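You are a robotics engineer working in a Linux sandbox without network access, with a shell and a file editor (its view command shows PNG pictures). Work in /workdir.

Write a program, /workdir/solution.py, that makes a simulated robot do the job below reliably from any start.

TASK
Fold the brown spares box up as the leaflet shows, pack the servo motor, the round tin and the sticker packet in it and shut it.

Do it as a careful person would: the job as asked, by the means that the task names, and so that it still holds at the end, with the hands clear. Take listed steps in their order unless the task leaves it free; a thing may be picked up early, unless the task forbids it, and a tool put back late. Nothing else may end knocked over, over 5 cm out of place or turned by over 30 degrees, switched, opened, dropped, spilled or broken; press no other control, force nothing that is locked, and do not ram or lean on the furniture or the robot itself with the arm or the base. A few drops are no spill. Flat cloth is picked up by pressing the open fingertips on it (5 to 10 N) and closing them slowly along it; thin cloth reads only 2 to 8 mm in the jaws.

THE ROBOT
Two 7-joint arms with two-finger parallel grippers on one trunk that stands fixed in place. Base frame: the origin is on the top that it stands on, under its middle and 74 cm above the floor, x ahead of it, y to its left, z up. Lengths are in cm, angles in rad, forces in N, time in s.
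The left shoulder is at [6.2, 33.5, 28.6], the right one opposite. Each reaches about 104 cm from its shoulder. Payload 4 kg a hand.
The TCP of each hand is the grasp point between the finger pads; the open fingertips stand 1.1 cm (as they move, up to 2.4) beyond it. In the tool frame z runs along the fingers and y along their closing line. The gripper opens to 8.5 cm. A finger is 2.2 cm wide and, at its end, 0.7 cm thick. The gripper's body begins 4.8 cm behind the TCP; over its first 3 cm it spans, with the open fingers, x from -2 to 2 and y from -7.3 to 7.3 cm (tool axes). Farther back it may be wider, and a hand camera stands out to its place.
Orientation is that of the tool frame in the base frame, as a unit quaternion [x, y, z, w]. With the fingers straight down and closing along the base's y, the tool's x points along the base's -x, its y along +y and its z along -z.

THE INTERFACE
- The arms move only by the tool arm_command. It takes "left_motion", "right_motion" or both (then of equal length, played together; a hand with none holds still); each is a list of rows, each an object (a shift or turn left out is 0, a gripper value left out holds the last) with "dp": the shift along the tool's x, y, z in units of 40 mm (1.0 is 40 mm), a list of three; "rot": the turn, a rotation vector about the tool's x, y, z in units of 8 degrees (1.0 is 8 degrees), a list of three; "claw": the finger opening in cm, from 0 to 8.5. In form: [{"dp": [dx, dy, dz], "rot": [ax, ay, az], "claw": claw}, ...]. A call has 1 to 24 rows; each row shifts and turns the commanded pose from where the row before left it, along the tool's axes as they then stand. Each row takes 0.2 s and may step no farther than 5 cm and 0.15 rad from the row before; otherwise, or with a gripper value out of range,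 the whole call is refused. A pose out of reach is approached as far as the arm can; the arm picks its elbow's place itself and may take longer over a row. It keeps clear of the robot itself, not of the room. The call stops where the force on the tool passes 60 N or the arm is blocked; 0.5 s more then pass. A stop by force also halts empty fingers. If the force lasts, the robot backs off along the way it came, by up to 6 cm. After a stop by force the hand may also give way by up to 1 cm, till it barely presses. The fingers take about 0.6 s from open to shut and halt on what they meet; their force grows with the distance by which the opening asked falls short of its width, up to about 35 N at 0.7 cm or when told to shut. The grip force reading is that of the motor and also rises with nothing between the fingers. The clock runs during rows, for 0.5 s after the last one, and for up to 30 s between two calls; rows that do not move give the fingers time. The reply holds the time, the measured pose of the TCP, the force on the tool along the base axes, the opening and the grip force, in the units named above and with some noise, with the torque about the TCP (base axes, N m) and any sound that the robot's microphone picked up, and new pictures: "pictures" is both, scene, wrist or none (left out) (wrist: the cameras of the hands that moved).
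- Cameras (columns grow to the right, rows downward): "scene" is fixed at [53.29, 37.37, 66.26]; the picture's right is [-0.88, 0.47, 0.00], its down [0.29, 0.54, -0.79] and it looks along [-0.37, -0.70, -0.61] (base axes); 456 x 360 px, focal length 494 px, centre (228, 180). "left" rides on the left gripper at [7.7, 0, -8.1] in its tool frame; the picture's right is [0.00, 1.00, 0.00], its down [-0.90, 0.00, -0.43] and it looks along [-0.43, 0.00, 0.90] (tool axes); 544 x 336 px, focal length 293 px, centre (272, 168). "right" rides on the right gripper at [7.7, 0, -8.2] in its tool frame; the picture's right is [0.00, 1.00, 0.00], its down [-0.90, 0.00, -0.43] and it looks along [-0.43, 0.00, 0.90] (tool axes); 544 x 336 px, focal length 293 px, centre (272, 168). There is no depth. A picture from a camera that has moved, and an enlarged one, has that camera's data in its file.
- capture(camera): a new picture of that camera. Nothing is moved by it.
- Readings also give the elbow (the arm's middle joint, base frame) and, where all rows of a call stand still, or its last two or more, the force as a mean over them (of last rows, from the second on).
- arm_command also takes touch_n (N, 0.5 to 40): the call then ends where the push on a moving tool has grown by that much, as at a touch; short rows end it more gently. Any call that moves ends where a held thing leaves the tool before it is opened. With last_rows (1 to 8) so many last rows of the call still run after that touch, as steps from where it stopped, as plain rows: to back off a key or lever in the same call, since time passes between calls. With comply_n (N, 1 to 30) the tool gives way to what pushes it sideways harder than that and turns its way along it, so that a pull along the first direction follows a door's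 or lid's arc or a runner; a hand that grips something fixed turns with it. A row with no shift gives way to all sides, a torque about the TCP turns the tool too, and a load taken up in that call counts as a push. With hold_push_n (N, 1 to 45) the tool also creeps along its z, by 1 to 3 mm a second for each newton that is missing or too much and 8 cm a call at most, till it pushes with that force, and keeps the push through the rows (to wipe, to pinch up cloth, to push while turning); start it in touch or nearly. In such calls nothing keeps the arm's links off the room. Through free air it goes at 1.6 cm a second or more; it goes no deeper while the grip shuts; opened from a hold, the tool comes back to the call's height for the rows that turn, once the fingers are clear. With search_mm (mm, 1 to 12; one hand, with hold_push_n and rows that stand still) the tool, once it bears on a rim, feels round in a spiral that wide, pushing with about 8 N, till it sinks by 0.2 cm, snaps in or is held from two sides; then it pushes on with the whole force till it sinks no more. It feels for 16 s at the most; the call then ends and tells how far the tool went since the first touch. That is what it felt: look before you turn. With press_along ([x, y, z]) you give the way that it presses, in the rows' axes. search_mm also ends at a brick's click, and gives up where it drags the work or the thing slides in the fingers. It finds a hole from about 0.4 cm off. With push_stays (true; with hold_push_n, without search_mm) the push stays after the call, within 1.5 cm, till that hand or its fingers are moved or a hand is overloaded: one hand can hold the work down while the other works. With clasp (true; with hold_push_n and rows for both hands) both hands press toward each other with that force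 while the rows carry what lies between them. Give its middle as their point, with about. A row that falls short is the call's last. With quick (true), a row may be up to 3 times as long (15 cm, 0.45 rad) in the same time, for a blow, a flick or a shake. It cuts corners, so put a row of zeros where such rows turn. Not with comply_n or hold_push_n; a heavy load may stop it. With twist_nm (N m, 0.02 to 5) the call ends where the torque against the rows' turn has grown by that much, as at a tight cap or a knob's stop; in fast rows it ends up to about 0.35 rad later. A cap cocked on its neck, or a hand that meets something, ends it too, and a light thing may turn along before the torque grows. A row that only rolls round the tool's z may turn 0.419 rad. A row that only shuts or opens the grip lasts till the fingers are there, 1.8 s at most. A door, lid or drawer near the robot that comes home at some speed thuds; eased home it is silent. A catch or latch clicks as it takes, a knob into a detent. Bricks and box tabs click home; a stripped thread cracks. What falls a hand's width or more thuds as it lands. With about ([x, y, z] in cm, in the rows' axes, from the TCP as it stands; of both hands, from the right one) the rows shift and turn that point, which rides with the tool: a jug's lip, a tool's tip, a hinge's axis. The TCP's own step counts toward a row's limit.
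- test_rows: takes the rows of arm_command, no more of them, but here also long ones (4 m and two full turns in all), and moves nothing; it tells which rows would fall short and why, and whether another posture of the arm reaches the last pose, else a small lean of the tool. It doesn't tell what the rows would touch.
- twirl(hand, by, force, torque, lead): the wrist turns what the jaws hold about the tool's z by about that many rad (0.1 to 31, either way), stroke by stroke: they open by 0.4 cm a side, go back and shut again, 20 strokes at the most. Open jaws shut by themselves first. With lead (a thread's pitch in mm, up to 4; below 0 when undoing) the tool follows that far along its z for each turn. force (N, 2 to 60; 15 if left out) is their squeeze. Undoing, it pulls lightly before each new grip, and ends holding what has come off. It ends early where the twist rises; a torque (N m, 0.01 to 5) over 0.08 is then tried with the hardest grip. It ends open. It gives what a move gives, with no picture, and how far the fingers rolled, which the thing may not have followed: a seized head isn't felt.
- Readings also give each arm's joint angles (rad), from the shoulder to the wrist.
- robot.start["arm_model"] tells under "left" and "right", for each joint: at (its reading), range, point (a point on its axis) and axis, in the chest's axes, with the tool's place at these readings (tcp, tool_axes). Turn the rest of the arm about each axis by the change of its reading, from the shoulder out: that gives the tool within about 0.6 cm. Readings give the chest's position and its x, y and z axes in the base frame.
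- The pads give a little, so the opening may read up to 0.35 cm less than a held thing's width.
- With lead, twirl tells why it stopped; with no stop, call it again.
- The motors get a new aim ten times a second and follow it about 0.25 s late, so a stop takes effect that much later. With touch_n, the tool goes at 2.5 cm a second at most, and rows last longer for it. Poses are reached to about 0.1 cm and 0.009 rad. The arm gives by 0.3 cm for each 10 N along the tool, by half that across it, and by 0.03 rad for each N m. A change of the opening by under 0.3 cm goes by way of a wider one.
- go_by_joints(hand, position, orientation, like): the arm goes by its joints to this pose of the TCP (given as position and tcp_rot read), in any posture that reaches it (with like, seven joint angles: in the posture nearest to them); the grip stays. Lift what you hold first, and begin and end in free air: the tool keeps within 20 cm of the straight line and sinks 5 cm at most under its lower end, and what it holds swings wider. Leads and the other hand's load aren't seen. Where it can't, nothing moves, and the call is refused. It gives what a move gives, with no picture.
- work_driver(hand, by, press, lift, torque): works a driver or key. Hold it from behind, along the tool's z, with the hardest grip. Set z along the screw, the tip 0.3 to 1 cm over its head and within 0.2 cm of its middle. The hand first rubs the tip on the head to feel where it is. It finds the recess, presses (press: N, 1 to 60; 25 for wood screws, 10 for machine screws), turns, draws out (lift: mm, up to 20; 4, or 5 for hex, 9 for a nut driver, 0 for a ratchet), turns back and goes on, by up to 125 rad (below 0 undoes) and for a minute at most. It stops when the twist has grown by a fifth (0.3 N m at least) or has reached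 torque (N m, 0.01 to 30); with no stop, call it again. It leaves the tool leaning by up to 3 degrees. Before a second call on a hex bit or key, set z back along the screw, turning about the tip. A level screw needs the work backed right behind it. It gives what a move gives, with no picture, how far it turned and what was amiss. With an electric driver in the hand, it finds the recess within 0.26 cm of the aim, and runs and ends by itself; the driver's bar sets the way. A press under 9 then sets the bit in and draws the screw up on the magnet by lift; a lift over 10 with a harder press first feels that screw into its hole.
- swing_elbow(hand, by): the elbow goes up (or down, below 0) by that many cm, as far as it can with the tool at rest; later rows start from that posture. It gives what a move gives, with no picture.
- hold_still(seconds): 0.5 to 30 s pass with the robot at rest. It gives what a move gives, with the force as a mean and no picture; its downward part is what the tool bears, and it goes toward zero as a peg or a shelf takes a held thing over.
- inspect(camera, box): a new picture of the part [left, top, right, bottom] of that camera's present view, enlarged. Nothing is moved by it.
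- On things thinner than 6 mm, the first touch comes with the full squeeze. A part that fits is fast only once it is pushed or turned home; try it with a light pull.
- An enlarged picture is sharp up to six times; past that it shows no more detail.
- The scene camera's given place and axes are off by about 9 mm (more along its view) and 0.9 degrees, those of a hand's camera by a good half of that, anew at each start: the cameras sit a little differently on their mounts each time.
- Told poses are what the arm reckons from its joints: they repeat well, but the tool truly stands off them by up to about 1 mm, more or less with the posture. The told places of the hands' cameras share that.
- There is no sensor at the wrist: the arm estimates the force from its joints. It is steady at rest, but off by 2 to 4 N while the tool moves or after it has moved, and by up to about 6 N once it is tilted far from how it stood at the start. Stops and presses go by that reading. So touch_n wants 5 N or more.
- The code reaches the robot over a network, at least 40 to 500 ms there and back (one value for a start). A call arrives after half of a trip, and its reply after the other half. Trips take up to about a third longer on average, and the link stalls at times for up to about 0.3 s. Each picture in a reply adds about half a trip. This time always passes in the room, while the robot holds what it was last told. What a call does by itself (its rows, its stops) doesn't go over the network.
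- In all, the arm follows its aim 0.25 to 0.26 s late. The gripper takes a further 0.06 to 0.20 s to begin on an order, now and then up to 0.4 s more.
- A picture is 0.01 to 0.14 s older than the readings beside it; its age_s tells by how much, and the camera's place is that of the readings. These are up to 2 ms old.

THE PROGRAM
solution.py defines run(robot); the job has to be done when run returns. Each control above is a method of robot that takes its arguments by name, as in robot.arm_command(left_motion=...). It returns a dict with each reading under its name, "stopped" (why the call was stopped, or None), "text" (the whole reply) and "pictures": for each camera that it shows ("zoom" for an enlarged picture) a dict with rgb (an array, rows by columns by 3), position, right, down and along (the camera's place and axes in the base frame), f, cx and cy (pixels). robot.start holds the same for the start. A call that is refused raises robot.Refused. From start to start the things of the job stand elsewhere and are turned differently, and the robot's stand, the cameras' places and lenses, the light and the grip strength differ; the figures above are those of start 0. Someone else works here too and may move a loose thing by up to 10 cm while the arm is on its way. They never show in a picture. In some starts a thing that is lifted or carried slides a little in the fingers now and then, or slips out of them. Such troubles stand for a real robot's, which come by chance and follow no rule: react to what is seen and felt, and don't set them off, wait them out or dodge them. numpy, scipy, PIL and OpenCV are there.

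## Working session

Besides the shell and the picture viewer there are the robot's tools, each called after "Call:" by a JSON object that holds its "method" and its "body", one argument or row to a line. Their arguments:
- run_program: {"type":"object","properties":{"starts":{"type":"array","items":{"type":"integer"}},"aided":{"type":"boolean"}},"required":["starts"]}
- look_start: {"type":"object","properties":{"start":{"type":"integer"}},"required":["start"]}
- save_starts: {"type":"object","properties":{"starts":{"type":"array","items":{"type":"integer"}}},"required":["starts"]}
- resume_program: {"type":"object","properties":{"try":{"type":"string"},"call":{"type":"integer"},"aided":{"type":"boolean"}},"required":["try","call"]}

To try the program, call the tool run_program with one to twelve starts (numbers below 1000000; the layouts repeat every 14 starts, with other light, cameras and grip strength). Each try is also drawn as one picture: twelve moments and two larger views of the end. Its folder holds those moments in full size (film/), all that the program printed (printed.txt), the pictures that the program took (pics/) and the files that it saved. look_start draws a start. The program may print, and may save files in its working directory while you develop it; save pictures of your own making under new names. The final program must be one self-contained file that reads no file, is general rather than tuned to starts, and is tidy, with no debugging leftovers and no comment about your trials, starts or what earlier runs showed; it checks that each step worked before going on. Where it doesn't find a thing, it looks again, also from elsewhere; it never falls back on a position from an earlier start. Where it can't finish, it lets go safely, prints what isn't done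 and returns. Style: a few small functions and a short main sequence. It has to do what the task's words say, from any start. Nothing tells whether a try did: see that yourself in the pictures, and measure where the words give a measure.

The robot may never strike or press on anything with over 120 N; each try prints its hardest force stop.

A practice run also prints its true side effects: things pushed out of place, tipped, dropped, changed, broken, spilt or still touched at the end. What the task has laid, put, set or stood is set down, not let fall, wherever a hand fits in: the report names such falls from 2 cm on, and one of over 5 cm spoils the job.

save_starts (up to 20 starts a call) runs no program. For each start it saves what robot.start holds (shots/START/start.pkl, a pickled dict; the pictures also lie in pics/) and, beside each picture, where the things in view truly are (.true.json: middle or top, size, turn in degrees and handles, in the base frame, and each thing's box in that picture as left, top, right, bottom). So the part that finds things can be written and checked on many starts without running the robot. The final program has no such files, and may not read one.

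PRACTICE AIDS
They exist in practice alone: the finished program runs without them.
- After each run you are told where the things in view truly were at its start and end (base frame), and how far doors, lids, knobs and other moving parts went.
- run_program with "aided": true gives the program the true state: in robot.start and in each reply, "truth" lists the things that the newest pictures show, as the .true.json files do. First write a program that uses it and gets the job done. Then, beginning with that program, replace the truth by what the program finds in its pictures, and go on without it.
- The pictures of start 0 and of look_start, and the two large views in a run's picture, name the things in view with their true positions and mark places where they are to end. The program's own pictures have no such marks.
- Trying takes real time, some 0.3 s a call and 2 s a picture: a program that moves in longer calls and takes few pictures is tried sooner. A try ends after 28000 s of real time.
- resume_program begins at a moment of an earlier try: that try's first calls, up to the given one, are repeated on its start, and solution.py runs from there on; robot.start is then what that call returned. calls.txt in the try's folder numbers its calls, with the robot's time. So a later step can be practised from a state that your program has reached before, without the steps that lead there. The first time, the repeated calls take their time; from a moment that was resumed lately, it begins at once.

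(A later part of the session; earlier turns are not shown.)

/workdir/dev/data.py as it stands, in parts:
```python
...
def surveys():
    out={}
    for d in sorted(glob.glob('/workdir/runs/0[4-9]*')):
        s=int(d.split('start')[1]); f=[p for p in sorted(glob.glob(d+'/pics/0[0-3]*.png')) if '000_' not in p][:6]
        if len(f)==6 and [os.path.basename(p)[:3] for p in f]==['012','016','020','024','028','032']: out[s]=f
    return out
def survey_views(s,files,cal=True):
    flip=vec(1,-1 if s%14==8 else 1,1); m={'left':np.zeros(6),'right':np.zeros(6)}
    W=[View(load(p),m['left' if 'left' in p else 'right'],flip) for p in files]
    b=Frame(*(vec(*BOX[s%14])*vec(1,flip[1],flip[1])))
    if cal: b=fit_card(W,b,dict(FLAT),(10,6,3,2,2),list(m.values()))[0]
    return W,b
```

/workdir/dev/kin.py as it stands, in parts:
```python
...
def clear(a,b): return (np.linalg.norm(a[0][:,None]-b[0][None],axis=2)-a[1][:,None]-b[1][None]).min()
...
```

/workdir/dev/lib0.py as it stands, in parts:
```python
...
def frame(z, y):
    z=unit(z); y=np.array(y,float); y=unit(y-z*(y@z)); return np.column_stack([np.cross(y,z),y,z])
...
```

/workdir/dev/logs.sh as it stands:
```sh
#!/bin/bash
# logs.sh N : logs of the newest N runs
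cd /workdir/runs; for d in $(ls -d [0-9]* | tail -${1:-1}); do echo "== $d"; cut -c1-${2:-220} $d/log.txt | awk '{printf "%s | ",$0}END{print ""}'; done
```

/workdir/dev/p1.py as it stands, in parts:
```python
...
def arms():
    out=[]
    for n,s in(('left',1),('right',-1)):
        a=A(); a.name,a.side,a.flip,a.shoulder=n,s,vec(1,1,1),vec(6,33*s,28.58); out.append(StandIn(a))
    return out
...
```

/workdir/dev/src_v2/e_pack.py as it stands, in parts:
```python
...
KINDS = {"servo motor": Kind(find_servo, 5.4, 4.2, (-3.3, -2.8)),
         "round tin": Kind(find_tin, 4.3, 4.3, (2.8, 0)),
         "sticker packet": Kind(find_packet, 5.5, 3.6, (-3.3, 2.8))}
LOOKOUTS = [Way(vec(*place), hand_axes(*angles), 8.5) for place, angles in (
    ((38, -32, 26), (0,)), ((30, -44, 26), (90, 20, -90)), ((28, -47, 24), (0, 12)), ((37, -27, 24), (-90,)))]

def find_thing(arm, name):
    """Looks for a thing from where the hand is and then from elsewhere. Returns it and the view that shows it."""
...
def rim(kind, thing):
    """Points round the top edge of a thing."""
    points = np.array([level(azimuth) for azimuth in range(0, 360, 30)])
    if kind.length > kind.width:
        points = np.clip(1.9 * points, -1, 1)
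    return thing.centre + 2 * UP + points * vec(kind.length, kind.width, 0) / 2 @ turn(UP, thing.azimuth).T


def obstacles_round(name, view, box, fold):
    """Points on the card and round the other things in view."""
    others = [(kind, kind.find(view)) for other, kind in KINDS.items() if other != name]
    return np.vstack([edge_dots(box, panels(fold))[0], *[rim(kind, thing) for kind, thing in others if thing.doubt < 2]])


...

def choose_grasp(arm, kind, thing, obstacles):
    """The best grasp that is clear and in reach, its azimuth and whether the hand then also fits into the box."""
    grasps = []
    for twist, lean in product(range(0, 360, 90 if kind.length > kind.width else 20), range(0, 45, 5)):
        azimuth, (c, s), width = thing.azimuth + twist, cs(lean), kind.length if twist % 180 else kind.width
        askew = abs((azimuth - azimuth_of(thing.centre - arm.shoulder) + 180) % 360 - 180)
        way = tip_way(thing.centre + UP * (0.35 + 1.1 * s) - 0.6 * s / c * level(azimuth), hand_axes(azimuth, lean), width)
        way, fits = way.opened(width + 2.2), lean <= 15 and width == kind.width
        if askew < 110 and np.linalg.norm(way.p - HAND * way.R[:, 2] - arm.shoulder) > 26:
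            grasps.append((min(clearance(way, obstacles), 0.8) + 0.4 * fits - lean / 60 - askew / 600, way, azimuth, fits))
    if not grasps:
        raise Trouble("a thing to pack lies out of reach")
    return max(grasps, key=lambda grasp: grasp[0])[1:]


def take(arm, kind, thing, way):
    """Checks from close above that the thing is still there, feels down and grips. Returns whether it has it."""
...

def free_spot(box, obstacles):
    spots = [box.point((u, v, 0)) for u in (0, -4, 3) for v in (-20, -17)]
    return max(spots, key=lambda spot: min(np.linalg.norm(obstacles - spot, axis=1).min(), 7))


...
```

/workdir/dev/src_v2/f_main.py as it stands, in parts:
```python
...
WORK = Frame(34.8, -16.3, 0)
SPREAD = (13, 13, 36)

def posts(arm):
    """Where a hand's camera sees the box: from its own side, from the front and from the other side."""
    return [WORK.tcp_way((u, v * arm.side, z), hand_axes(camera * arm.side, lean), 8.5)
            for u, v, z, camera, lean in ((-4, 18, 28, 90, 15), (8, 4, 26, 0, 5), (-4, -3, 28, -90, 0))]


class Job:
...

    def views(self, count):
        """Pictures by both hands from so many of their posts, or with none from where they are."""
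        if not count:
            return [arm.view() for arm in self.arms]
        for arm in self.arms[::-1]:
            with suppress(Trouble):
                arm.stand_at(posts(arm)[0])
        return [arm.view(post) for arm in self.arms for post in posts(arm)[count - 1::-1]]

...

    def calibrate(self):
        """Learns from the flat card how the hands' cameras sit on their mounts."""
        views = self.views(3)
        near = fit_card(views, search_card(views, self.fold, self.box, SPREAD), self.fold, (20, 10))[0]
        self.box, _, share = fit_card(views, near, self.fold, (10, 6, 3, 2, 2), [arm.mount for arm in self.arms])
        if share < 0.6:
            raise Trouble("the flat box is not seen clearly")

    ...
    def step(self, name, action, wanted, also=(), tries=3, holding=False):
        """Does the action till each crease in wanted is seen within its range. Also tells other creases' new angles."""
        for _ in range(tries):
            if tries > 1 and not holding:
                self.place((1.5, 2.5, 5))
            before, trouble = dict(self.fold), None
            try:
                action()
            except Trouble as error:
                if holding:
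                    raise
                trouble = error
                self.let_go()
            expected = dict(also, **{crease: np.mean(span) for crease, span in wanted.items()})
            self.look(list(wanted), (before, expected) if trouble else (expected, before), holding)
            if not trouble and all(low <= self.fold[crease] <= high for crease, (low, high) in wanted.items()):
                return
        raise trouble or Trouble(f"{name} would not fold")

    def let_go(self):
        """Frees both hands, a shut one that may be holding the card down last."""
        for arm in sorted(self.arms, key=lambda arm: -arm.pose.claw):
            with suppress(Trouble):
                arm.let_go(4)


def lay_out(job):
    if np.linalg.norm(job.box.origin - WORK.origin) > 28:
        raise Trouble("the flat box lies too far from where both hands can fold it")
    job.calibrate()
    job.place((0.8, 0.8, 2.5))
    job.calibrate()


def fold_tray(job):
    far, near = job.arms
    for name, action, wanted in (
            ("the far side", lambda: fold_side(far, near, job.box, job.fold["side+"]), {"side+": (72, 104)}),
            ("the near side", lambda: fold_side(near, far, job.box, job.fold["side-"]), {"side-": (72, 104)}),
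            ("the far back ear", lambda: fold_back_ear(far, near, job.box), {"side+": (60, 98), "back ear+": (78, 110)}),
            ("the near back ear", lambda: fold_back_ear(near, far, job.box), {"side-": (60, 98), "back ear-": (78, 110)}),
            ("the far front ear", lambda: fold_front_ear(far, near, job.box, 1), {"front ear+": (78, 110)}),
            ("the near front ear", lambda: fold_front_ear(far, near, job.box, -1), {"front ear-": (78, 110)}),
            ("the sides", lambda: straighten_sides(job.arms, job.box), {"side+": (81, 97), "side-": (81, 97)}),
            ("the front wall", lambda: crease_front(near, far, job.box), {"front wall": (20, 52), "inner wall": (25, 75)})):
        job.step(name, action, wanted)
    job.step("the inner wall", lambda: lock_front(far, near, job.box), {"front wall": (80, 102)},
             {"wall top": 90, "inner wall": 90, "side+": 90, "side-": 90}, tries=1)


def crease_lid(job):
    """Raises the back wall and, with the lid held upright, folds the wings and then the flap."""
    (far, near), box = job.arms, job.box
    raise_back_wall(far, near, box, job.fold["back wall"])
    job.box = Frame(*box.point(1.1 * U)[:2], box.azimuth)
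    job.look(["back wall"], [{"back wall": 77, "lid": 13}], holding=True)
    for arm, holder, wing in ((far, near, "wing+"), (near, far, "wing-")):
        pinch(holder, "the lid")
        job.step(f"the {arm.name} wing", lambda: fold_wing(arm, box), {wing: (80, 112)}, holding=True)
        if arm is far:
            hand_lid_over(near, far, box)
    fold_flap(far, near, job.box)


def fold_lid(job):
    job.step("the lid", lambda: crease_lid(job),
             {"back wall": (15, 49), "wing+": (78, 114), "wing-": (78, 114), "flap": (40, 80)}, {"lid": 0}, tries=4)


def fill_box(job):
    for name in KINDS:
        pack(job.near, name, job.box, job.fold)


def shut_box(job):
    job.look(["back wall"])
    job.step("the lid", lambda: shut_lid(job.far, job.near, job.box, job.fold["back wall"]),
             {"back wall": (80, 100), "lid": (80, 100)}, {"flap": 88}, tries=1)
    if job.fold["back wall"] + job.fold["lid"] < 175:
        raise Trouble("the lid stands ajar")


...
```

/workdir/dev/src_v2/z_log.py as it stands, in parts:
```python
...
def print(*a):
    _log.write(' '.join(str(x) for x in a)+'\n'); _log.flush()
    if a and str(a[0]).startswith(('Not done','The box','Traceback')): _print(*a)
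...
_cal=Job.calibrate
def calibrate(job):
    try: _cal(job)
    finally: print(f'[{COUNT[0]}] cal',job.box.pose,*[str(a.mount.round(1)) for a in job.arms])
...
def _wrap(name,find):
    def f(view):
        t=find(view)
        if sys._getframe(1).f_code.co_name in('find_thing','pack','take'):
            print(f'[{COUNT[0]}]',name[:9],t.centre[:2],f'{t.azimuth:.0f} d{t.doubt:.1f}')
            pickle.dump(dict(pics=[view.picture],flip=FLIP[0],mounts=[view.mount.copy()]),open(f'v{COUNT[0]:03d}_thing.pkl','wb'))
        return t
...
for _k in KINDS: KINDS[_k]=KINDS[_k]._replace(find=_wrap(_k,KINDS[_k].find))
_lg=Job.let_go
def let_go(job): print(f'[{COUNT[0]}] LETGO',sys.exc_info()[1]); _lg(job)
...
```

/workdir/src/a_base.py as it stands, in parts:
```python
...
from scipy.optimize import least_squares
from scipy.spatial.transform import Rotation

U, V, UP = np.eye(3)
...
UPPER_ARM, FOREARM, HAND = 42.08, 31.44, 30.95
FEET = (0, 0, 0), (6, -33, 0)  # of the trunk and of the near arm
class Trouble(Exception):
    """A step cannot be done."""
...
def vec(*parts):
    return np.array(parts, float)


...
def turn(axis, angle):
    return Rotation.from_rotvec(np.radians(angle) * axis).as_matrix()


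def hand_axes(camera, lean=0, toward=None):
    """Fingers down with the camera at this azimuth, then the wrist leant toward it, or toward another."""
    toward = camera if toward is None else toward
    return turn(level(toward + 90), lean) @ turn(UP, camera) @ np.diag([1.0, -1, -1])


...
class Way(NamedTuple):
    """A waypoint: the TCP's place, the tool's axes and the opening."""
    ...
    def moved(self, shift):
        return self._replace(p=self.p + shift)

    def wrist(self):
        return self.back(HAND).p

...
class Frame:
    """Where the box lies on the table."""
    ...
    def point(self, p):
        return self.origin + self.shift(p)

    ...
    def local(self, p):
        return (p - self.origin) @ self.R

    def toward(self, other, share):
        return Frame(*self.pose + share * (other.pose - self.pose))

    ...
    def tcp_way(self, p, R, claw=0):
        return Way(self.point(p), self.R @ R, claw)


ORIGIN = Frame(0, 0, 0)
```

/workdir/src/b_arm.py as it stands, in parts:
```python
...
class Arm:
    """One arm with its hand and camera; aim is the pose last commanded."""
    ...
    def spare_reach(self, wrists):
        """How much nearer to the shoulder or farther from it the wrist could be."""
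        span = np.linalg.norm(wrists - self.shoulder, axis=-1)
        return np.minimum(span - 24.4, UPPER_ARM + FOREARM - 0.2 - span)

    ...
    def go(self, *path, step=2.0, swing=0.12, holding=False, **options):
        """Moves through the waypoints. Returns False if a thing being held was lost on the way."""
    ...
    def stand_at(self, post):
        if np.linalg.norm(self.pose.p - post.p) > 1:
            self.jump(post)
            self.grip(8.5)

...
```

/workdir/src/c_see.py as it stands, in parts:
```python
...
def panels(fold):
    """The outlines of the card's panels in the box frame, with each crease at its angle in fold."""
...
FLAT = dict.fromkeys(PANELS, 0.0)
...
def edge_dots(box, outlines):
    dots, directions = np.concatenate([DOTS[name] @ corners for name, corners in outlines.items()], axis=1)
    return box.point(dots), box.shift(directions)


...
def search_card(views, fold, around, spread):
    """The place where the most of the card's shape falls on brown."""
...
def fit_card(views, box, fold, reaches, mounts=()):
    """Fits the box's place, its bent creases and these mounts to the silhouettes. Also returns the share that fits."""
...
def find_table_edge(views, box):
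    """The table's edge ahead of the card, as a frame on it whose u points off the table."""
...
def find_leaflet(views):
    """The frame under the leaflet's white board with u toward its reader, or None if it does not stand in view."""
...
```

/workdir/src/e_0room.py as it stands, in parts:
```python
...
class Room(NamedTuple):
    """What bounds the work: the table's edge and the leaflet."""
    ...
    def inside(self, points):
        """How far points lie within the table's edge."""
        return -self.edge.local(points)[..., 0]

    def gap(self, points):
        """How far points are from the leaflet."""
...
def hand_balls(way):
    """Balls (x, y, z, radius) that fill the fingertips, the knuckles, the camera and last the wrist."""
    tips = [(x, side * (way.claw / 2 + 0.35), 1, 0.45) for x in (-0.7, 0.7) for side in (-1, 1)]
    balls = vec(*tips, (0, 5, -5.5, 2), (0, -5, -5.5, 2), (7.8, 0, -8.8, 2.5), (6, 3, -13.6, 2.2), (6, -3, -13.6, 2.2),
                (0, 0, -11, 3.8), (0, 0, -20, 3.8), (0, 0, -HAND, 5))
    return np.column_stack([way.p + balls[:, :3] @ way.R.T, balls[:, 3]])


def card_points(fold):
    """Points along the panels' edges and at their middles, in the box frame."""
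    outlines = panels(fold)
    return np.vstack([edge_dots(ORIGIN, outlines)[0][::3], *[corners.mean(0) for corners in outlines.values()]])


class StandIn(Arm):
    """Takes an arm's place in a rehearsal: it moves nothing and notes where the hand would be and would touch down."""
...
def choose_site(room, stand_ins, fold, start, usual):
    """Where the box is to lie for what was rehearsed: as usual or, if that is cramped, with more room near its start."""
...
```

```bash
cd /workdir; python3 - <<'E'
def sub(path, old, new):
    s=open(path).read(); assert s.count(old)==1,(path,old,s.count(old)); open(path,'w').write(s.replace(old,new))
def between(path,a,b,new):
    s=open(path).read(); i=s.index(a); j=s.index(b,i) if b else len(s); open(path,'w').write(s[:i]+new+s[j:])
p='src/e_pack.py'
sub(p,'''    ((38, -32, 26), (0,)), ((30, -44, 26), (90, 20, -90)), ((28, -47, 24), (0, 12)), ((37, -27, 24), (-90,)))]''',
'''    ((38, -32, 26), (0,)), ((30, -44, 26), (90, 20, -90)), ((28, -47, 24), (0, 12)), ((37, -27, 24), (-90,)),
    ((54, -18, 26), (0,)))]''')
between(p,'def obstacles_round','def choose_grasp','''def distances(points, others):
    """How far each point is, seen from above, from the nearest of the others."""
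    return KDTree(others[:, :2]).query(points[:, :2])[0]


def clearance(way, obstacles):
    """How near the hand comes to an obstacle when it goes straight down on the waypoint."""
    balls = hand_balls(way)
    gaps = balls[:, None, :3] - obstacles
    gaps[..., 2] = np.maximum(gaps[..., 2], 0)
    return (np.linalg.norm(gaps, axis=2) - balls[:, 3:]).min()


''')
sub(p,'np.linalg.norm(way.p - HAND * way.R[:, 2] - arm.shoulder) > 26','arm.spare_reach(way.wrist()) > 1.6')
between(p,'def free_spot',None,'''def free_spot(room, thing, taken):
    """A clear spot on the table, in easy reach and not far from the thing."""
    spots = vec(*product(range(24, 62), range(-44, 0), [0]))
    spare = np.min([distances(spots, taken) - 8, room.gap(spots) - 9, room.inside(spots) - 4.5,
                    np.linalg.norm(spots - FEET[1], axis=1) - 26], axis=0)
    return spots[np.argmax(np.minimum(spare, 0) - np.linalg.norm(spots - thing.centre, axis=1) / 30)]


def carry(arm, way, thing, goal, twist, obstacles):
    """Carries a thing that was gripped at this waypoint to just over the goal, no higher than it has to."""
    passed = obstacles[distances(obstacles, np.linspace(thing.centre, goal, 30)) < 6]
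    lift, R = UP * np.clip(2 + passed[:, 2].max(initial=0), 3, 7.5), turn(UP, twist)
    end = Way(goal + R @ (way.p - thing.centre), R @ way.R, 0)
    arm.go(arm.aim.moved(lift), end.moved(lift), end.moved(2 * UP), holding=True)


def move_thing(job, name, lies_well, busy, into=None):
    """Moves a thing till its rim lies well: into the box if the grasp fits in, else to a spot off the busy points."""
    arm, kind = job.near, KINDS[name]
    for _ in range(10):
        thing, view = find_thing(arm, name)
        if lies_well(rim(kind, thing)):
            return
        others = [(other, other.find(view)) for other in KINDS.values() if other is not kind]
        obstacles = np.vstack([job.box.point(card_points(job.fold, 1)), *[rim(*seen) for seen in others if seen[1].doubt < 2]])
        way, azimuth, fits = choose_grasp(arm, kind, thing, obstacles)
        if into and fits:
            goal, heading = into.point((*kind.slot, 0.2)), into.azimuth
        else:
            goal, heading = free_spot(job.room, thing, np.vstack([obstacles, *busy])), 0
        if take(arm, kind, thing, way):
            carry(arm, way, thing, goal, heading - azimuth, obstacles)
        arm.let_go()
    raise Trouble(f"the {name} could not be moved to its place")


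''')
sub('src/e_0room.py','''def card_points(fold):
    """Points along the panels' edges and at their middles, in the box frame."""
    outlines = panels(fold)
    return np.vstack([edge_dots(ORIGIN, outlines)[0][::3],''','''def card_points(fold, every=3):
    """Points along the panels' edges and at their middles, in the box frame."""
    outlines = panels(fold)
    return np.vstack([edge_dots(ORIGIN, outlines)[0][::every],''')
sub('src/a_base.py','from scipy.spatial.transform','from scipy.spatial import KDTree\nfrom scipy.spatial.transform')
p='src/f_main.py'
between(p,'def posts','    def views','''def posts(arm, site):
    """Where a hand's camera sees the site, as far as in reach: from its own side, the front and the other side."""
    ways = [site.tcp_way((u, v * arm.side, z), hand_axes(camera * arm.side, lean), 8.5)
            for u, v, z, camera, lean in ((-4, 18, 28, 90, 15), (8, 4, 26, 0, 5), (-4, -3, 28, -90, 0))]
    return [way for way in ways if arm.spare_reach(way.wrist()) > 0]


def expected(wanted, also):
    return dict(also, **{crease: np.mean(span) for crease, span in wanted.items()})


class Job:
    """What is known of the box: where it lies, how far each crease is folded and where each step is to be done."""

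    def __init__(self, robot):
        side = 1 if robot.start["left_position"][1] + robot.start["right_position"][1] < 0 else -1
        self.far, self.near = self.arms = (Arm(robot, "left", side), Arm(robot, "right", -side))[::side]
        self.box, self.fold = WORK, dict(FLAT)
        self.room, self.site, self.sites = None, WORK, {}

''')
sub(p,'arm.stand_at(posts(arm)[0])','arm.stand_at(posts(arm, self.site)[0])')
sub(p,'for post in posts(arm)[count','for post in posts(arm, self.site)[count')
between(p,'    def calibrate','            before, trouble','''    def calibrate(self, spread):
        """Finds the flat card and learns from it how the hands' cameras sit on their mounts. Returns the views."""
        views = self.views(3)
        near = fit_card(views, search_card(views, self.fold, self.box, spread), self.fold, (20, 10))[0]
        self.box, _, share = fit_card(views, near, self.fold, (10, 6, 3, 2, 2), [arm.mount for arm in self.arms])
        if share < 0.6:
            raise Trouble("the flat box is not seen clearly")
        return views

    def place(self, site):
        """Slides the box to a site, in legs so short that it is found again after each."""
        self.site = site
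        for leeway in np.linspace(0.9, 1.8, 8):
            if np.all(np.abs(self.box.pose - site.pose) < leeway * vec(1, 1, 3)):
                return
            goal = self.box.toward(site, 16 / max(np.linalg.norm(site.origin - self.box.origin), 16))
            drag_card(self.far, self.box, goal, not any(self.fold.values()))
            self.box = goal
            self.look()
        raise Trouble("the box would not slide to where both hands reach it")

    def step(self, name, action, wanted, also=(), tries=3, holding=False):
        """Does the action till each crease in wanted is seen within its range. Also tells other creases' new angles."""
        for _ in range(tries):
            if name in self.sites:
                self.place(self.sites[name])
''')
sub(p,'''            expected = dict(also, **{crease: np.mean(span) for crease, span in wanted.items()})
            self.look(list(wanted), (before, expected) if trouble else (expected, before), holding)''',
'''            after = expected(wanted, also)
            self.look(list(wanted), (before, after) if trouble else (after, before), holding)''')
between(p,'def lay_out','def fold_tray','''class Rehearsal:
    """Takes the job's place to choose a site for each step and to gather the points that must be kept clear."""

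    def __init__(self, job):
        self.far, self.near = self.arms = [StandIn(arm) for arm in job.arms]
        self.box, self.fold, self.room = ORIGIN, dict(job.fold), job.room
        self.start, self.usual, self.sites, self.busy = job.box, WORK, {}, []

    def look(self, *_, **__):
        pass

    def step(self, name, action, wanted, also=(), holding=False, **_):
        with suppress(Trouble):
            action()
        if holding:
            return
        site = self.sites[name] = choose_site(self.room, self.arms, self.fold, self.start, self.usual)
        self.busy += [self.start.toward(site, share).point(card_points(self.fold)) for share in np.linspace(0, 1, 12)]
        for arm in self.arms:
            self.busy.append(site.point([ball[:3] for ball in np.vstack(arm.balls) if ball[2] - ball[3] < 2.2]))
            arm.balls, arm.touches = [], []
        self.start = self.usual = site.moved(self.box.origin)
        self.box, self.fold = ORIGIN, {**self.fold, **expected(wanted, also)}


def clear_table(job, views, busy):
    """Sets aside the things to pack that lie in the way of the card or the hands."""
    def lies_clear(points):
        return distances(points, np.vstack(busy)).min() > 1

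    for name, kind in KINDS.items():
        thing = min(map(kind.find, views), key=lambda sighting: sighting.doubt)
        if thing.doubt < 2 and not lies_clear(rim(kind, thing)):
            move_thing(job, name, lies_clear, busy)


def lay_out(job):
    """Looks the table over, plans where each step has room and slides the card to the first site."""
    views = job.calibrate((24, 21, 78))
    job.room = Room(find_table_edge(views, job.box), find_leaflet(views))
    rehearsal = Rehearsal(job)
    for stage in (fold_tray, fold_lid, shut_box):
        stage(rehearsal)
    job.sites = rehearsal.sites
    clear_table(job, views, rehearsal.busy)
    job.look()
    job.place(next(iter(job.sites.values())))
    job.calibrate(SPREAD)


''')
sub(p,'job.box = Frame(*box.point(1.1 * U)[:2], box.azimuth)','job.box = box.moved(1.1 * U)')
sub(p,'job.step("the lid", lambda: crease_lid(job),','job.step("the wings and the flap", lambda: crease_lid(job),')
between(p,'def fill_box','def shut_box','''def fill_box(job):
    """Slides the empty box to where it will be shut and packs the things clear of where wings and flap come down."""
    def lies_inside(points):
        u, v, _ = job.box.local(points).T
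        return -8 < u.min() and u.max() < 6.2 and np.abs(v).max() < 7

    job.place(job.sites.pop("the lid"))
    for name in KINDS:
        move_thing(job, name, lies_inside, (), job.box)


''')
sub('src/a_base.py','''    def toward(self, other, share):''','''    def moved(self, d):
        return Frame(*self.point(d)[:2], self.azimuth)

    def toward(self, other, share):''')
p='src/z_log.py'
sub(p,'''def calibrate(job):
    try: _cal(job)''','''def calibrate(job,*a):
    try: return _cal(job,*a)''')
sub(p,"in('find_thing','pack','take')","in('find_thing','take')")
sub(p,"_lg=Job.let_go","""_ct=clear_table
def clear_table(job,views,busy):
    print('room',job.room.edge.pose,job.room.leaflet and job.room.leaflet.pose,*dict.fromkeys(str(s.pose) for s in job.sites.values())); _ct(job,views,busy)
_dc=drag_card
def drag_card(arm,box,goal,flat): print('drag'); _dc(arm,box,goal,flat)
_lg=Job.let_go""")
E
cat > dev/p3.py <<'E'
exec(open('/workdir/dev/data.py').read())
class A: pass
for s,f in surveys().items():
    t=time.time()
    W,b=survey_views(s,f,False)
    near = fit_card(W, search_card(W, FLAT, WORK, (24,21,78)), dict(FLAT), (20, 10))[0]; t1=time.time()-t
    W,b=survey_views(s,f)
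    job=A(); job.arms=[]
    for n,sd in(('left',1),('right',-1)):
        a=A(); a.name,a.side,a.flip,a.shoulder=n,sd,vec(1,1,1),vec(6,33*sd,28.58); job.arms.append(a)
    job.box,job.fold,job.room=b,dict(FLAT),Room(find_table_edge(W,b),find_leaflet(W))
    r=Rehearsal(job)
    for st in(fold_tray,fold_lid,shut_box): st(r)
    o=[]
    for name,kind in KINDS.items():
        th=min(map(kind.find,W),key=lambda x:x.doubt); d=distances(rim(kind,th),np.vstack(r.busy)).min(); o.append(f'{th.centre[:2]} d{th.doubt:.1f} gap {d:.1f}'+(str(free_spot(job.room,th,np.vstack(r.busy))) if d<1 else ''))
    print(s,s%14,near.pose-b.pose,f'{t1:.1f} {time.time()-t:.1f}',*dict.fromkeys(str(x.pose) for x in r.sites.values()),'||',*o,flush=True)
E
python3 dev/p3.py
```

```text
Traceback (most recent call last):
  File "/workdir/dev/p3.py", line 13, in <module>
    for st in(fold_tray,fold_lid,shut_box): st(r)
                                            ~~^^^
  File "<string>", line 1233, in fold_tray
  File "<string>", line 1191, in step
  File "<string>", line 105, in point
  File "<string>", line 108, in shift
ValueError: matmul: Input operand 1 has a mismatch in its core dimension 0, with gufunc signature (n?,k),(k,m?)->(n?,m?) (size 3 is different from 0)
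```

```bash
cd /workdir; python3 - <<'E'
def sub(path, old, new):
    s=open(path).read(); assert s.count(old)==1,(path,old,s.count(old)); open(path,'w').write(s.replace(old,new))
sub('src/f_main.py','''            self.busy.append(site.point([ball[:3] for ball in np.vstack(arm.balls) if ball[2] - ball[3] < 2.2]))
''','''            self.busy += [site.point(ball[:3]) for ball in np.vstack(arm.balls) if ball[2] - ball[3] < 2.2]
''')
E
python3 dev/p3.py
```

```text
19 5 [-0.1  0.1 -0.3] 2.5 4.8 [ 34.8 -16.3   0. ] [ 35.9 -16.3   0. ] || [ 38.7 -39.3] d0.9 gap 1.0 [ 30.9 -41.4] d0.1 gap 4.2 [ 21.1 -39.7] d0.2 gap 2.7
20 6 [-0.2  0.1  0.1] 1.9 4.5 [ 34.8 -16.3   0. ] [ 35.9 -16.3   0. ] || [ 38.9 -49.3] d1.2 gap 5.2 [ 29.2 -49.6] d0.2 gap 5.6 [ 20.9 -49.2] d0.2 gap 3.5
23 9 [-0.1  0.2 -0.4] 2.0 4.6 [ 34.8 -16.3   0. ] [ 35.9 -16.3   0. ] || [ 34.2 -38.9] d0.9 gap 3.1 [ 24.8 -37.2] d0.1 gap 4.7 [ 15.7 -37. ] d0.2 gap 3.2
26 12 [ 0.1 -0.   0.3] 1.9 4.4 [ 34.8 -16.3   0. ] [ 35.9 -16.3   0. ] || [ 37.1 -48.7] d0.7 gap 3.3 [ 18.5 -42.8] d0.1 gap 4.7 [ 20.3 -51.7] d0.1 gap 10.8
28 0 [-0.1  0.2 -0.1] 1.9 4.6 [ 34.8 -16.3   0. ] [ 35.9 -16.3   0. ] || [ 27.5 -43.2] d0.7 gap 4.3 [ 38.1 -45.5] d0.2 gap 9.5 [ 18.5 -44.9] d0.1 gap 5.1
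29 1 [ 0. -0.  0.] 2.1 4.7 [ 34.8 -16.3   0. ] [ 35.9 -16.3   0. ] || [ 40.  -48.4] d0.7 gap 7.9 [ 31.  -50.9] d0.2 gap 8.3 [ 19.1 -51.5] d0.1 gap 6.0
17 3 [-0.1 -0.1 -0. ] 2.3 5.1 [ 34.8 -16.3   0. ] [ 35.9 -16.3   0. ] || [ 28.3 -41.2] d0.5 gap 4.5 [ 37.6 -39.8] d0.2 gap 3.8 [ 16.8 -38.4] d0.3 gap 2.2
18 4 [ 0.1 -0.   0.2] 2.1 4.6 [ 34.8 -16.3   0. ] [ 35.9 -16.3   0. ] || [ 40.8 -44.2] d1.1 gap 6.4 [ 30.4 -41.9] d0.2 gap 3.7 [ 19.  -42.5] d0.3 gap 2.2
21 7 [-0.   0.  -0.1] 2.0 4.6 [ 34.8 -16.3   0. ] [ 35.9 -16.3   0. ] || [ 38.3 -49.9] d0.7 gap 9.2 [ 26.4 -48.2] d0.2 gap 3.9 [ 10.3 -51.5] d0.2 gap 1.6
24 10 [ 0.2 -0.2  0. ] 2.0 4.5 [ 34.8 -16.3   0. ] [ 35.9 -16.3   0. ] || [ 32.5 -41.2] d0.8 gap 5.3 [ 40.5 -43.6] d0.1 gap 10.3 [ 22.9 -41.6] d0.1 gap 3.0
25 11 [ 0.1 -0.1  0.4] 2.0 4.4 [ 34.8 -16.3   0. ] [ 35.9 -16.3   0. ] || [ 38.5 -48.1] d1.0 gap 6.9 [ 27.8 -47.1] d0.2 gap 3.7 [ 20. -48.] d0.3 gap 2.6
27 13 [-0.1  0.1 -0.1] 1.9 4.3 [ 34.8 -16.3   0. ] [ 35.9 -16.3   0. ] || [ 39.4 -49.7] d1.0 gap 8.3 [ 29. -47.] d0.2 gap 3.1 [ 19.3 -50.4] d0.0 gap 3.2
42 0 [-0.1 -0.1 -0. ] 2.0 4.4 [ 34.8 -16.3   0. ] [ 35.9 -16.3   0. ] || [ 27.5 -43.2] d0.5 gap 4.4 [ 38.1 -45.5] d0.2 gap 9.6 [ 18.7 -44.9] d0.1 gap 5.3
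22 8 [-0.1 -0.  -0.2] 1.9 6.1 [ 39.5 -30.5 -42.1] [ 38.5 -28.  -28.1] [ 40.  -27.5 -24.1] [ 37.  -31.5 -34.1] [ 39.5 -29.  -24.1] [ 37.5 -24.  -18.1] [ 37.  -23.   -2.1] [ 38.5 -23.   -6.1] || [ 21.3 -42.1] d0.2 gap 1.9 [ 42.1 -27.6] d0.1 gap 0.1[ 58. -12.   0.] [ 34.3 -35.1] d0.0 gap 0.0[ 58. -12.   0.]
36 8 [ 0.1  0.1 -0.2] 1.8 6.1 [ 39.  -31.  -39.6] [ 39.5 -27.5 -29.6] [ 38.  -26.5 -31.6] [ 40.  -26.5 -23.6] [ 37.5 -31.  -33.6] [ 39.5 -29.  -25.6] [ 37.5 -24.  -17.6] [ 33.  -21.  -11.6] [ 38.5 -22.5  -5.6] || [ 20.9 -41.6] d1.1 gap 2.0 [ 42.1 -27.8] d0.1 gap 0.0[ 58. -11.   0.] [ 34.5 -35.1] d0.1 gap 0.0[ 58. -11.   0.]
50 8 [-0.1  0.1  0.4] 1.9 6.1 [ 39.  -30.5 -38.1] [ 38.5 -26.5 -26.1] [ 40.  -27.  -24.1] [ 38.  -30.  -34.1] [ 39.5 -28.5 -24.1] [ 39.  -24.  -10.1] [ 33.5 -21.  -12.1] [ 38.5 -22.   -6.1] || [ 21.5 -42. ] d0.5 gap 2.3 [ 42.  -27.8] d0.1 gap 0.0[ 58. -12.   0.] [ 34.5 -35.2] d0.0 gap 0.0[ 58. -12.   0.]
8 8 [-0.2  0.  -0.3] 1.9 6.1 [ 39.  -31.  -39.6] [ 39.5 -27.5 -29.6] [ 38.  -26.  -29.6] [ 40.  -26.5 -23.6] [ 37.  -31.  -33.6] [ 39.5 -28.5 -23.6] [ 37.5 -24.  -17.6] [ 33.  -21.  -11.6] [ 38.5 -22.5  -5.6] || [ 20.7 -41.7] d1.3 gap 2.3 [ 42.  -27.4] d0.1 gap 0.0[ 58. -11.   0.] [ 34.5 -35. ] d0.1 gap 0.0[ 58. -11.   0.]
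```

```bash
cd /workdir; python3 - <<'E'
def sub(path, old, new):
    s=open(path).read(); assert s.count(old)==1,(path,old,s.count(old)); open(path,'w').write(s.replace(old,new))
p='src/e_pack.py'
sub(p,'def free_spot(room, thing, taken):','def free_spot(room, thing, obstacles, busy):')
sub(p,'''    spare = np.min([distances(spots, taken) - 8, room.gap(spots) - 9, room.inside(spots) - 4.5,
                    np.linalg.norm(spots - FEET[1], axis=1) - 26], axis=0)''','''    spare = np.min([distances(spots, obstacles) - 7, distances(spots, np.vstack([obstacles, *busy])) - 5.5,
                    room.gap(spots) - 8, room.inside(spots) - 4.5, np.linalg.norm(spots - FEET[1], axis=1) - 26], axis=0)''')
sub(p,'np.vstack([obstacles, *busy])), 0','obstacles, busy), 0')
sub('dev/p3.py',"o.append(f'{th.centre[:2]} d{th.doubt:.1f} gap {d:.1f}'+(str(free_spot(job.room,th,np.vstack(r.busy))) if d<1 else ''))","sp=free_spot(job.room,th,obs,r.busy); obs=np.vstack([obs,rim(kind,th._replace(centre=sp))]) if d<1 else obs; o.append(f'{th.centre[:2]} d{th.doubt:.1f} gap {d:.1f}'+(str(sp)+str(vec(job.room.gap(sp),job.room.inside(sp),distances(sp[None],np.vstack(r.busy))[0])) if d<1 else ''))")
sub('dev/p3.py',"    o=[]\n","    o=[]; obs=b.point(card_points(FLAT))\n")
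sub('dev/p3.py',"    t=time.time()\n","    t=time.time()\n    if s%14!=8: continue\n")
E
python3 dev/p3.py | sed 's/.*||//'
```

```text
 [ 21.3 -42.1] d0.2 gap 1.9 [ 42.1 -27.6] d0.1 gap 0.1[ 55. -14.   0.][8.4 5.9 6.4] [ 34.3 -35.1] d0.0 gap 0.0[61. -7.  0.][ 8.2  6.5 14.7]
 [ 20.9 -41.6] d1.1 gap 2.0 [ 42.1 -27.8] d0.1 gap 0.0[ 55. -13.   0.][8.2 6.5 6.3] [ 34.5 -35.1] d0.1 gap 0.0[61. -6.  0.][ 8.2  7.1 14.6]
 [ 21.5 -42. ] d0.5 gap 2.3 [ 42.  -27.8] d0.1 gap 0.0[ 56. -14.   0.][10.   5.4  5.7] [ 34.5 -35.2] d0.0 gap 0.0[61. -6.  0.][ 8.7  7.6 15.1]
 [ 20.7 -41.7] d1.3 gap 2.3 [ 42.  -27.4] d0.1 gap 0.0[ 55. -13.   0.][8.2 6.3 6.3] [ 34.5 -35. ] d0.1 gap 0.0[61. -6.  0.][ 8.2  6.8 14.6]
```

```bash
cd /workdir; sed -i 's/range(24, 62), range(-44, 0)/range(24, 61), range(-44, 0)/' src/e_pack.py; dev/mk.sh src/[a-f]_*.py src/z_log.py
```

```text
(no output)
```

Call:
{"method": "run_program", "body": {
  "starts": [8],
  "aided": true
}}

```text
start 8: the program ran to its end; ended at 1426 s after 595 calls; force stops 0; side effects: spares left dust is still touched; picture: runs/063_start8/film.png
truly, at the start (base frame, cm): brown spares box middle [19.9, 16.3, 0.1], turned 140.0 degrees; servo motor middle [20.5, 42.2, 1.0], turned 19.0 degrees; brown spares box inside top [19.8, 16.2, 0.2], turned 140.0 degrees; round tin middle [42.2, 27.6, 1.0], turned 11.0 degrees; sticker packet middle [34.4, 35.1, 0.9], turned 19.0 degrees; leaflet middle [34.3, -7.0, 13.8], turned -139.0 degrees; brown spares box left side middle [28.1, 9.4, 0.1], turned to -0.0 degrees (shut 90.0, open 0.0); brown spares box left back ear middle [21.6, 1.7, 0.1], turned to 0.0 degrees (shut 90.0, open 0.0); brown spares box left front ear middle [34.6, 17.1, 0.1], turned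 to -0.0 degrees (shut 90.0, open 0.0); brown spares box left lid wing middle [14.3, -5.5, 0.1], turned to 0.0 degrees (shut 90.0, open 0.0); brown spares box back wall middle [13.4, 8.6, 0.1], turned to -0.0 degrees (shut 90.0, open 0.0); brown spares box front wall middle [26.4, 24.0, 0.1], turned to -0.0 degrees (shut 90.0, open 0.0); brown spares box wall top middle [28.3, 26.2, 0.1], turned to -0.0 degrees (shut 90.0, open 0.0); brown spares box inner wall middle [30.1, 28.4, 0.1], turned to -0.0 degrees (shut 90.0, open 0.0); brown spares box lid middle [7.1, 1.1, 0.1], turned to 0.0 degrees (shut 90.0, open 0.0); brown spares box right front ear middle [18.2, 31.0, 0.1], turned to -0.0 degrees (shut 90.0, open 0.0)
truly, at the end (base frame, cm): brown spares box middle [25.1, 18.7, 1.2], turned 103.0 degrees; servo motor middle [20.5, 42.2, 1.0], turned 19.0 degrees; brown spares box inside top [25.0, 18.6, 1.3], turned 103.0 degrees; round tin middle [55.0, 13.0, 1.0], turned 11.0 degrees; sticker packet middle [54.9, 12.8, 2.9], turned -1.0 degrees; leaflet middle [33.2, -5.5, 13.8], turned -140.0 degrees; brown spares box left side middle [27.1, 11.0, 4.4], turned to 90.1 degrees (shut 90.0, open 0.0); brown spares box right side middle [23.4, 26.8, 3.3], turned to 89.3 degrees (shut 90.0, open 0.0); brown spares box left back ear middle [19.6, 12.2, 4.7], turned to 93.3 degrees (shut 90.0, open 0.0); brown spares box wall top middle [32.5, 20.7, 5.9], turned to 91.2 degrees (shut 90.0, open 0.0); brown spares box right back ear middle [17.1, 22.4, 4.1], turned to 90.9 degrees (shut 90.0, open 0.0); brown spares box inner wall middle [32.1, 20.4, 3.3], turned to 88.0 degrees (shut 90.0, open 0.0); brown spares box front wall middle [32.6, 20.5, 3.3], turned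 to 89.5 degrees (shut 90.0, open 0.0); brown spares box left lid wing middle [7.8, 4.7, 4.1], turned to 1.1 degrees (shut 90.0, open 0.0); brown spares box back wall middle [15.3, 16.4, 2.1], turned to 1.6 degrees (shut 90.0, open 0.0); brown spares box right lid wing middle [3.3, 23.7, 2.8], turned to 0.1 degrees (shut 90.0, open 0.0)
truly, parts that move: brown spares box left side turns from 90 (shut) to 0 (open) degrees: -0 at the start, -0 to 144.5 on the way, 90.1 at the end; brown spares box left back ear turns from 90 (shut) to 0 (open) degrees: 0 at the start, -13.8 to 161.6 on the way, 93.3 at the end; brown spares box left front ear turns from 90 (shut) to 0 (open) degrees: -0 at the start, -13.9 to 162.7 on the way, 89.6 at the end; brown spares box left lid wing turns from 90 (shut) to 0 (open) degrees: 0 at the start, 0 to 1.1 on the way, 1.1 at the end; brown spares box back wall turns from 90 (shut) to 0 (open) degrees: -0 at the start, -2.9 to 1.6 on the way, 1.6 at the end; brown spares box front wall turns from 90 (shut) to 0 (open) degrees: -0 at the start, -0.4 to 90.5 on the way, 89.5 at the end; brown spares box wall top turns from 90 (shut) to 0 (open) degrees: -0 at the start, -0 to 91.7 on the way, 91.2 at the end; brown spares box inner wall turns from 90 (shut) to 0 (open) degrees: -0 at the start, -0 to 127.1 on the way, 88 at the end
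Not done: folding the lid, packing, shutting the box (a move was stopped in row 14 (right hand): the arm was blocked (upper arm on something outside); the commanded pose is now the measured one).
```

```bash
cd /workdir; dev/logs.sh 1 200
```

```text
== 063_start8
[24] cal [ 19.9 -16.4 -49.6] [ 0.5  0.  -0.6 -0.   0.2  0.1] [-0.2 -0.2 -0.5  0.3 -0.1  0.2] | room [ 60.7 -16.4 -44.1] [  33.7    7.  -131. ] [ 39.  -31.  -39.6] [ 39.5 -27.5 -29.6] [ 38.  -26.5 -31.6] [ 40.  -26.5 -23.6] [ 37.5 -31.  -33.6] [ 39.5 -29.  -25.6] [ 37.5 -24.  -17.6] [ 33.  -21.  | [25] round tin [ 42.1 -27.6] 0 d0.1 | [28] round tin [ 42.2 -27.5] 0 d0.2 | [36] round tin [ 54.9 -13. ] 0 d0.2 | [37] sticker p [0. 0.] 0 dinf | [40] sticker p [ 33.5 -34.6] 72 d1.3 | [43] sticker p [ 34.4 -35. ] 161 d0.1 | [46] sticker p [ 34.5 -35. ] 160 d0.1 | [54] sticker p [ 54.1 -12.6] 180 d0.7 | [58] [ 20.  -16.4 -49.6] q0.88 | drag | [63] lost | [65] lost | [72] [ 29.8 -25.6 -50.5] q1.00 | drag | [82] [ 37.7 -31.2 -44.6] q1.00 | drag | [88] lost | [93] [ 39.  -31.2 -39.8] q1.00 | [103] cal [ 39.1 -31.1 -39.8] [ 0.5  0.  -0.7  0.1  0.2  0.2] [-0.3 -0.3 -0.4  0.3 -0.1  0.1] | [123] [ 39.1 -31.1 -39.7] q1.00 S+=11(12) | [143] [ 39.1 -31.1 -39.8] q1.00 S+=87(86) | drag | [149] lost | [156] [ 39.3 -28.6 -34.2] q1.00 | drag | [166] [ 39.3 -28.  -32.2] q1.00 | [186] [ 39.6 -28.  -32.7] q0.94 S-=87(88) | drag | [198] [ 38.2 -26.8 -32.4] q0.93 | [215] [ 38.2 -26.8 -32.4] q0.94 S+=80(78) BE+=93(95) | drag | [221] lost | [228] [ 39.6 -26.9 -27.7] q0.94 | drag | [234] lost | [239] [ 39.7 -26.9 -27.4] q0.94 | drag | [249] [ 39.8 -26.9 -27.1] q0.94 | [266] [ 39.9 -27.  -27.4] q0.96 S-=80(79) BE-=90(93) | drag | [276] [ 39.9 -26.9 -26.9] q0.96 | drag | [286] [ 39.9 -26.9 -26.7] q0.96 | [303] [ 39.9 -27.  -26.9] q0.95 FE+=98(96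) | drag | [313] [ 39.9 -26.8 -25.9] q0.96 | [330] [ 39.9 -26.9 -25.9] q1.00 FE-=94(92) | drag | [336] lost | [343] [ 38.2 -30.6 -31.1] q1.00 | [358] [ 38.2 -30.4 -30.9] q1.00 S+=89(87) S-=90(89) | drag | [364] lost | [371] [ 39.1 -29.8 -28.8] q1.00 | drag | [381] [ 39.3 -29.5 -27.9] q1.00 | [401] [ 39.5 -29.7 -27.4] q0.98 FW=39(35) IW=50(34) | drag | [407] lost | [414] [ 37.7 -25.3 -21.5] q0.98 | drag | [420] lost | [425] [ 37.6 -24.6 -19.8] q0.98 | [444] heard: click, click | [453] [ 38.  -25.1 -20. ] q1.00 FW=91(90) | drag | [459] lost | [466] [ 33.5 -22.  -15.4] q0.99 | drag | [476] [ 33.1 -21.4 -13.7] q0.99 | [481] stopped in row 14 (right hand): the arm was blocked (upper arm on something outside); the commanded  | [481] LETGO a move was stopped in row 14 (right hand): the arm was blocked (upper arm on something outside); the commanded pose is now the measured one | [485] right hand out of reach, approached as far as the arm can: row 2 (row 2: joint 6 at its end (1 is at the shoulder); short by 2.1 cm and 0.0 rad) | [491] [ 28.  -20.3 -15.8] q0.37 BW=4(-0) W+=-13(0) W-=14(0) FL=4(-0) | [491] [ 26.2 -19.8 -15.5] q0.93 BW=0(-0) W+=0(0) W-=0(0) FL=0(-0) | drag | [497] lost | [502] [ 31.8 -21.1 -13.1] q0.96 | drag | [508] lost | [513] [ 32.7 -21.2 -12.1] q0.97 | [518] stopped in row 14 (right hand): the arm was blocked (upper arm on something outside); the commanded  | [518] LETGO a move was stopped in row 14 (right hand): the arm was blocked (upper arm on something outside); the commanded pose is now the measured one | [522] right hand out of reach, approached as far as the arm can: row 3 (row 3: joint 6 at its end (1 is at the shoulder); short by 1.7 cm and 0.0 rad) | [528] [ 27.1 -19.7 -12.7] q0.93 BW=0(-0) W+=0(1) W-=-0(0) FL=1(-0) | drag | [534] lost | [539] [ 31.7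 -20.8 -12.1] q0.96 | drag | [545] lost | [550] [ 32.8 -21.2 -12.1] q0.97 | [555] stopped in row 14 (right hand): the arm was blocked (upper arm on something outside); the commanded  | [555] LETGO a move was stopped in row 14 (right hand): the arm was blocked (upper arm on something outside); the commanded pose is now the measured one | [559] right hand out of reach, approached as far as the arm can: row 2 (row 2: joint 6 at its end (1 is at the shoulder); short by 0.9 cm and 0.017 rad) | [565] [ 29.5 -18.9 -14.3] q0.34 BW=5(-0) W+=-14(1) W-=-14(0) FL=18(-0) | [565] [ 26.8 -18.3 -14. ] q0.92 BW=0(-0) W+=0(1) W-=-1(0) FL=0(-0) | drag | [570] lost | [576] [ 32.1 -20.7 -14.6] q0.98 | [581] stopped in row 14 (right hand): the arm was blocked (upper arm on something outside); the commanded  | [581] LETGO a move was stopped in row 14 (right hand): the arm was blocked (upper arm on something outside); the commanded pose is now the measured one | [585] right hand out of reach, approached as far as the arm can: row 2 (row 2: joint 6 at its end (1 is at the shoulder); short by 1.0 cm and 0.035 rad) | [591] [ 29.1 -19.3 -14.5] q0.18 BW=19(2) W+=26(1) W-=-23(0) FL=7(-0) | [591] [ 24.7 -19.1 -11.3] q0.60 BW=10(2) W+=-4(1) W-=102(0) FL=72(-0) | [591] [ 32.3 -20.   -8.8] q0.16 BW=11(2) W+=23(1) W-=124(0) FL=31(-0) | [591] [ 25.2 -18.3 -13.5] q0.62 BW=8(2) W+=29(1) W-=18(0) FL=51(-0) | [591] LETGO a move was stopped in row 14 (right hand): the arm was blocked (upper arm on something outside); the commanded pose is now the measured one | Not done: folding the lid, packing, shutting the box (a move was stopped in row 14 (right hand): the arm was blocked (upper arm on something outside); the commanded pose is now the measured one). | 
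```

View /workdir/runs/063_start8/film.png

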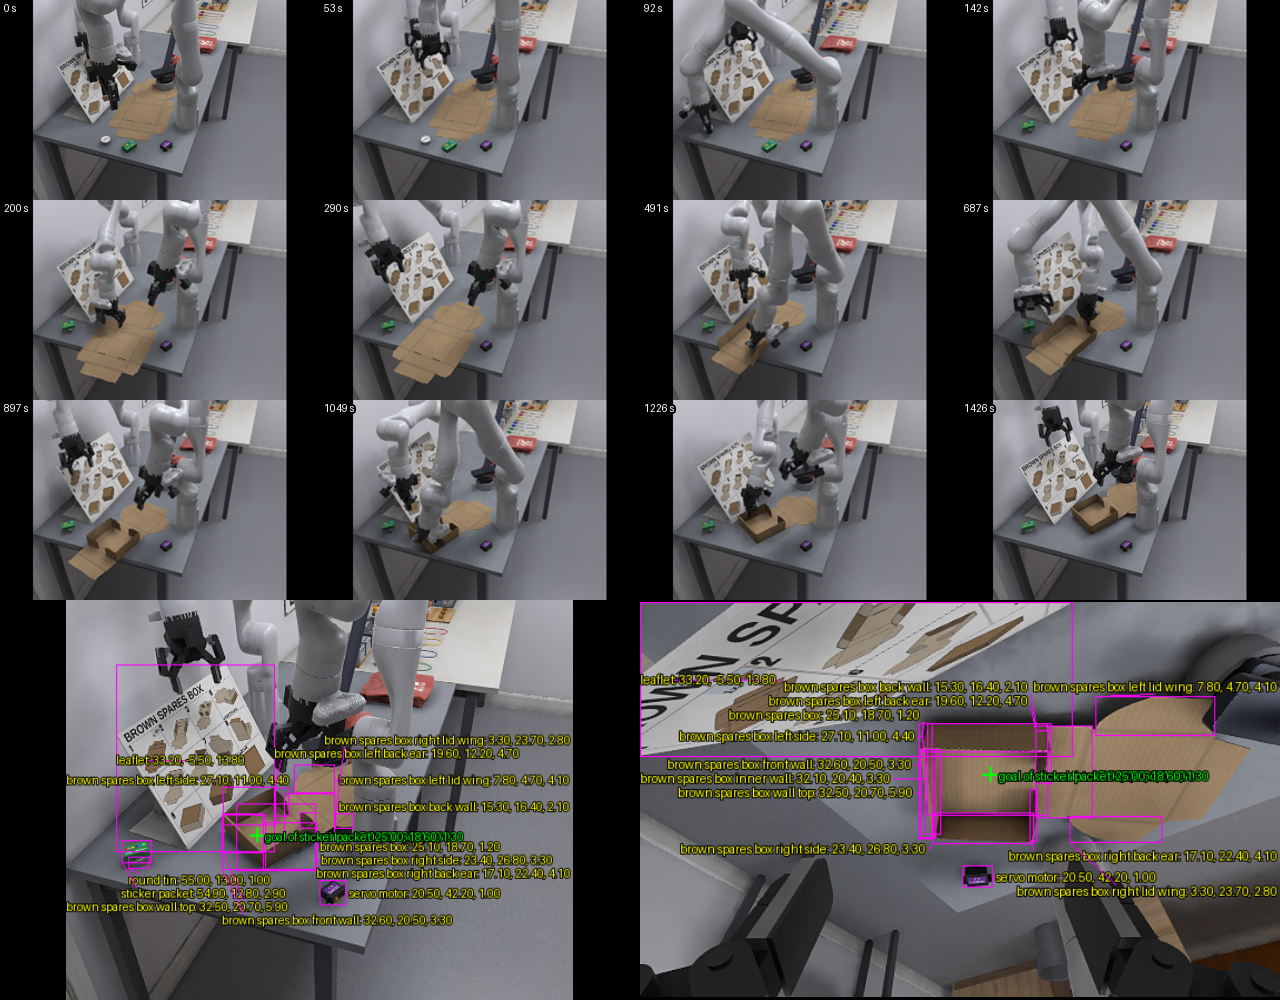

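```bash
cd /workdir/runs/063_start8; sed -n 474,490p calls.txt | cut -c1-260; ls film; ls -la --time-style=full-iso pics | awk 'NR%28==0{print $7,$9}'; ls pics | grep -E '^(47|48|49)'
```

```text
474 1118.6 s arm_command
475 1118.8 s capture
476 1119.0 s capture
477 1121.3 s go_by_joints
478 1133.5 s go_by_joints
479 1135.4 s arm_command
480 1137.0 s arm_command
481 1141.4 s arm_command
482 1142.6 s arm_command
483 1144.1 s arm_command
484 1145.7 s arm_command
485 1146.8 s arm_command
486 1149.2 s go_by_joints
487 1150.5 s arm_command
488 1164.1 s go_by_joints
489 1165.8 s arm_command
490 1165.9 s capture
00_0s.png
01_53s.png
02_92s.png
03_142s.png
04_200s.png
05_290s.png
06_491s.png
07_687s.png
08_897s.png
09_1049s.png
10_1226s.png
11_1426s.png
00:00:00.000000000 049_left.json
00:00:00.000000000 122_left.json
00:00:00.000000000 235_left.json
00:00:00.000000000 329_left.json
00:00:00.000000000 429_left.json
00:00:00.000000000 545_left.json
00:00:00.000000000 633_left.json
475_right.json
475_right.png
476_left.json
476_left.png
```

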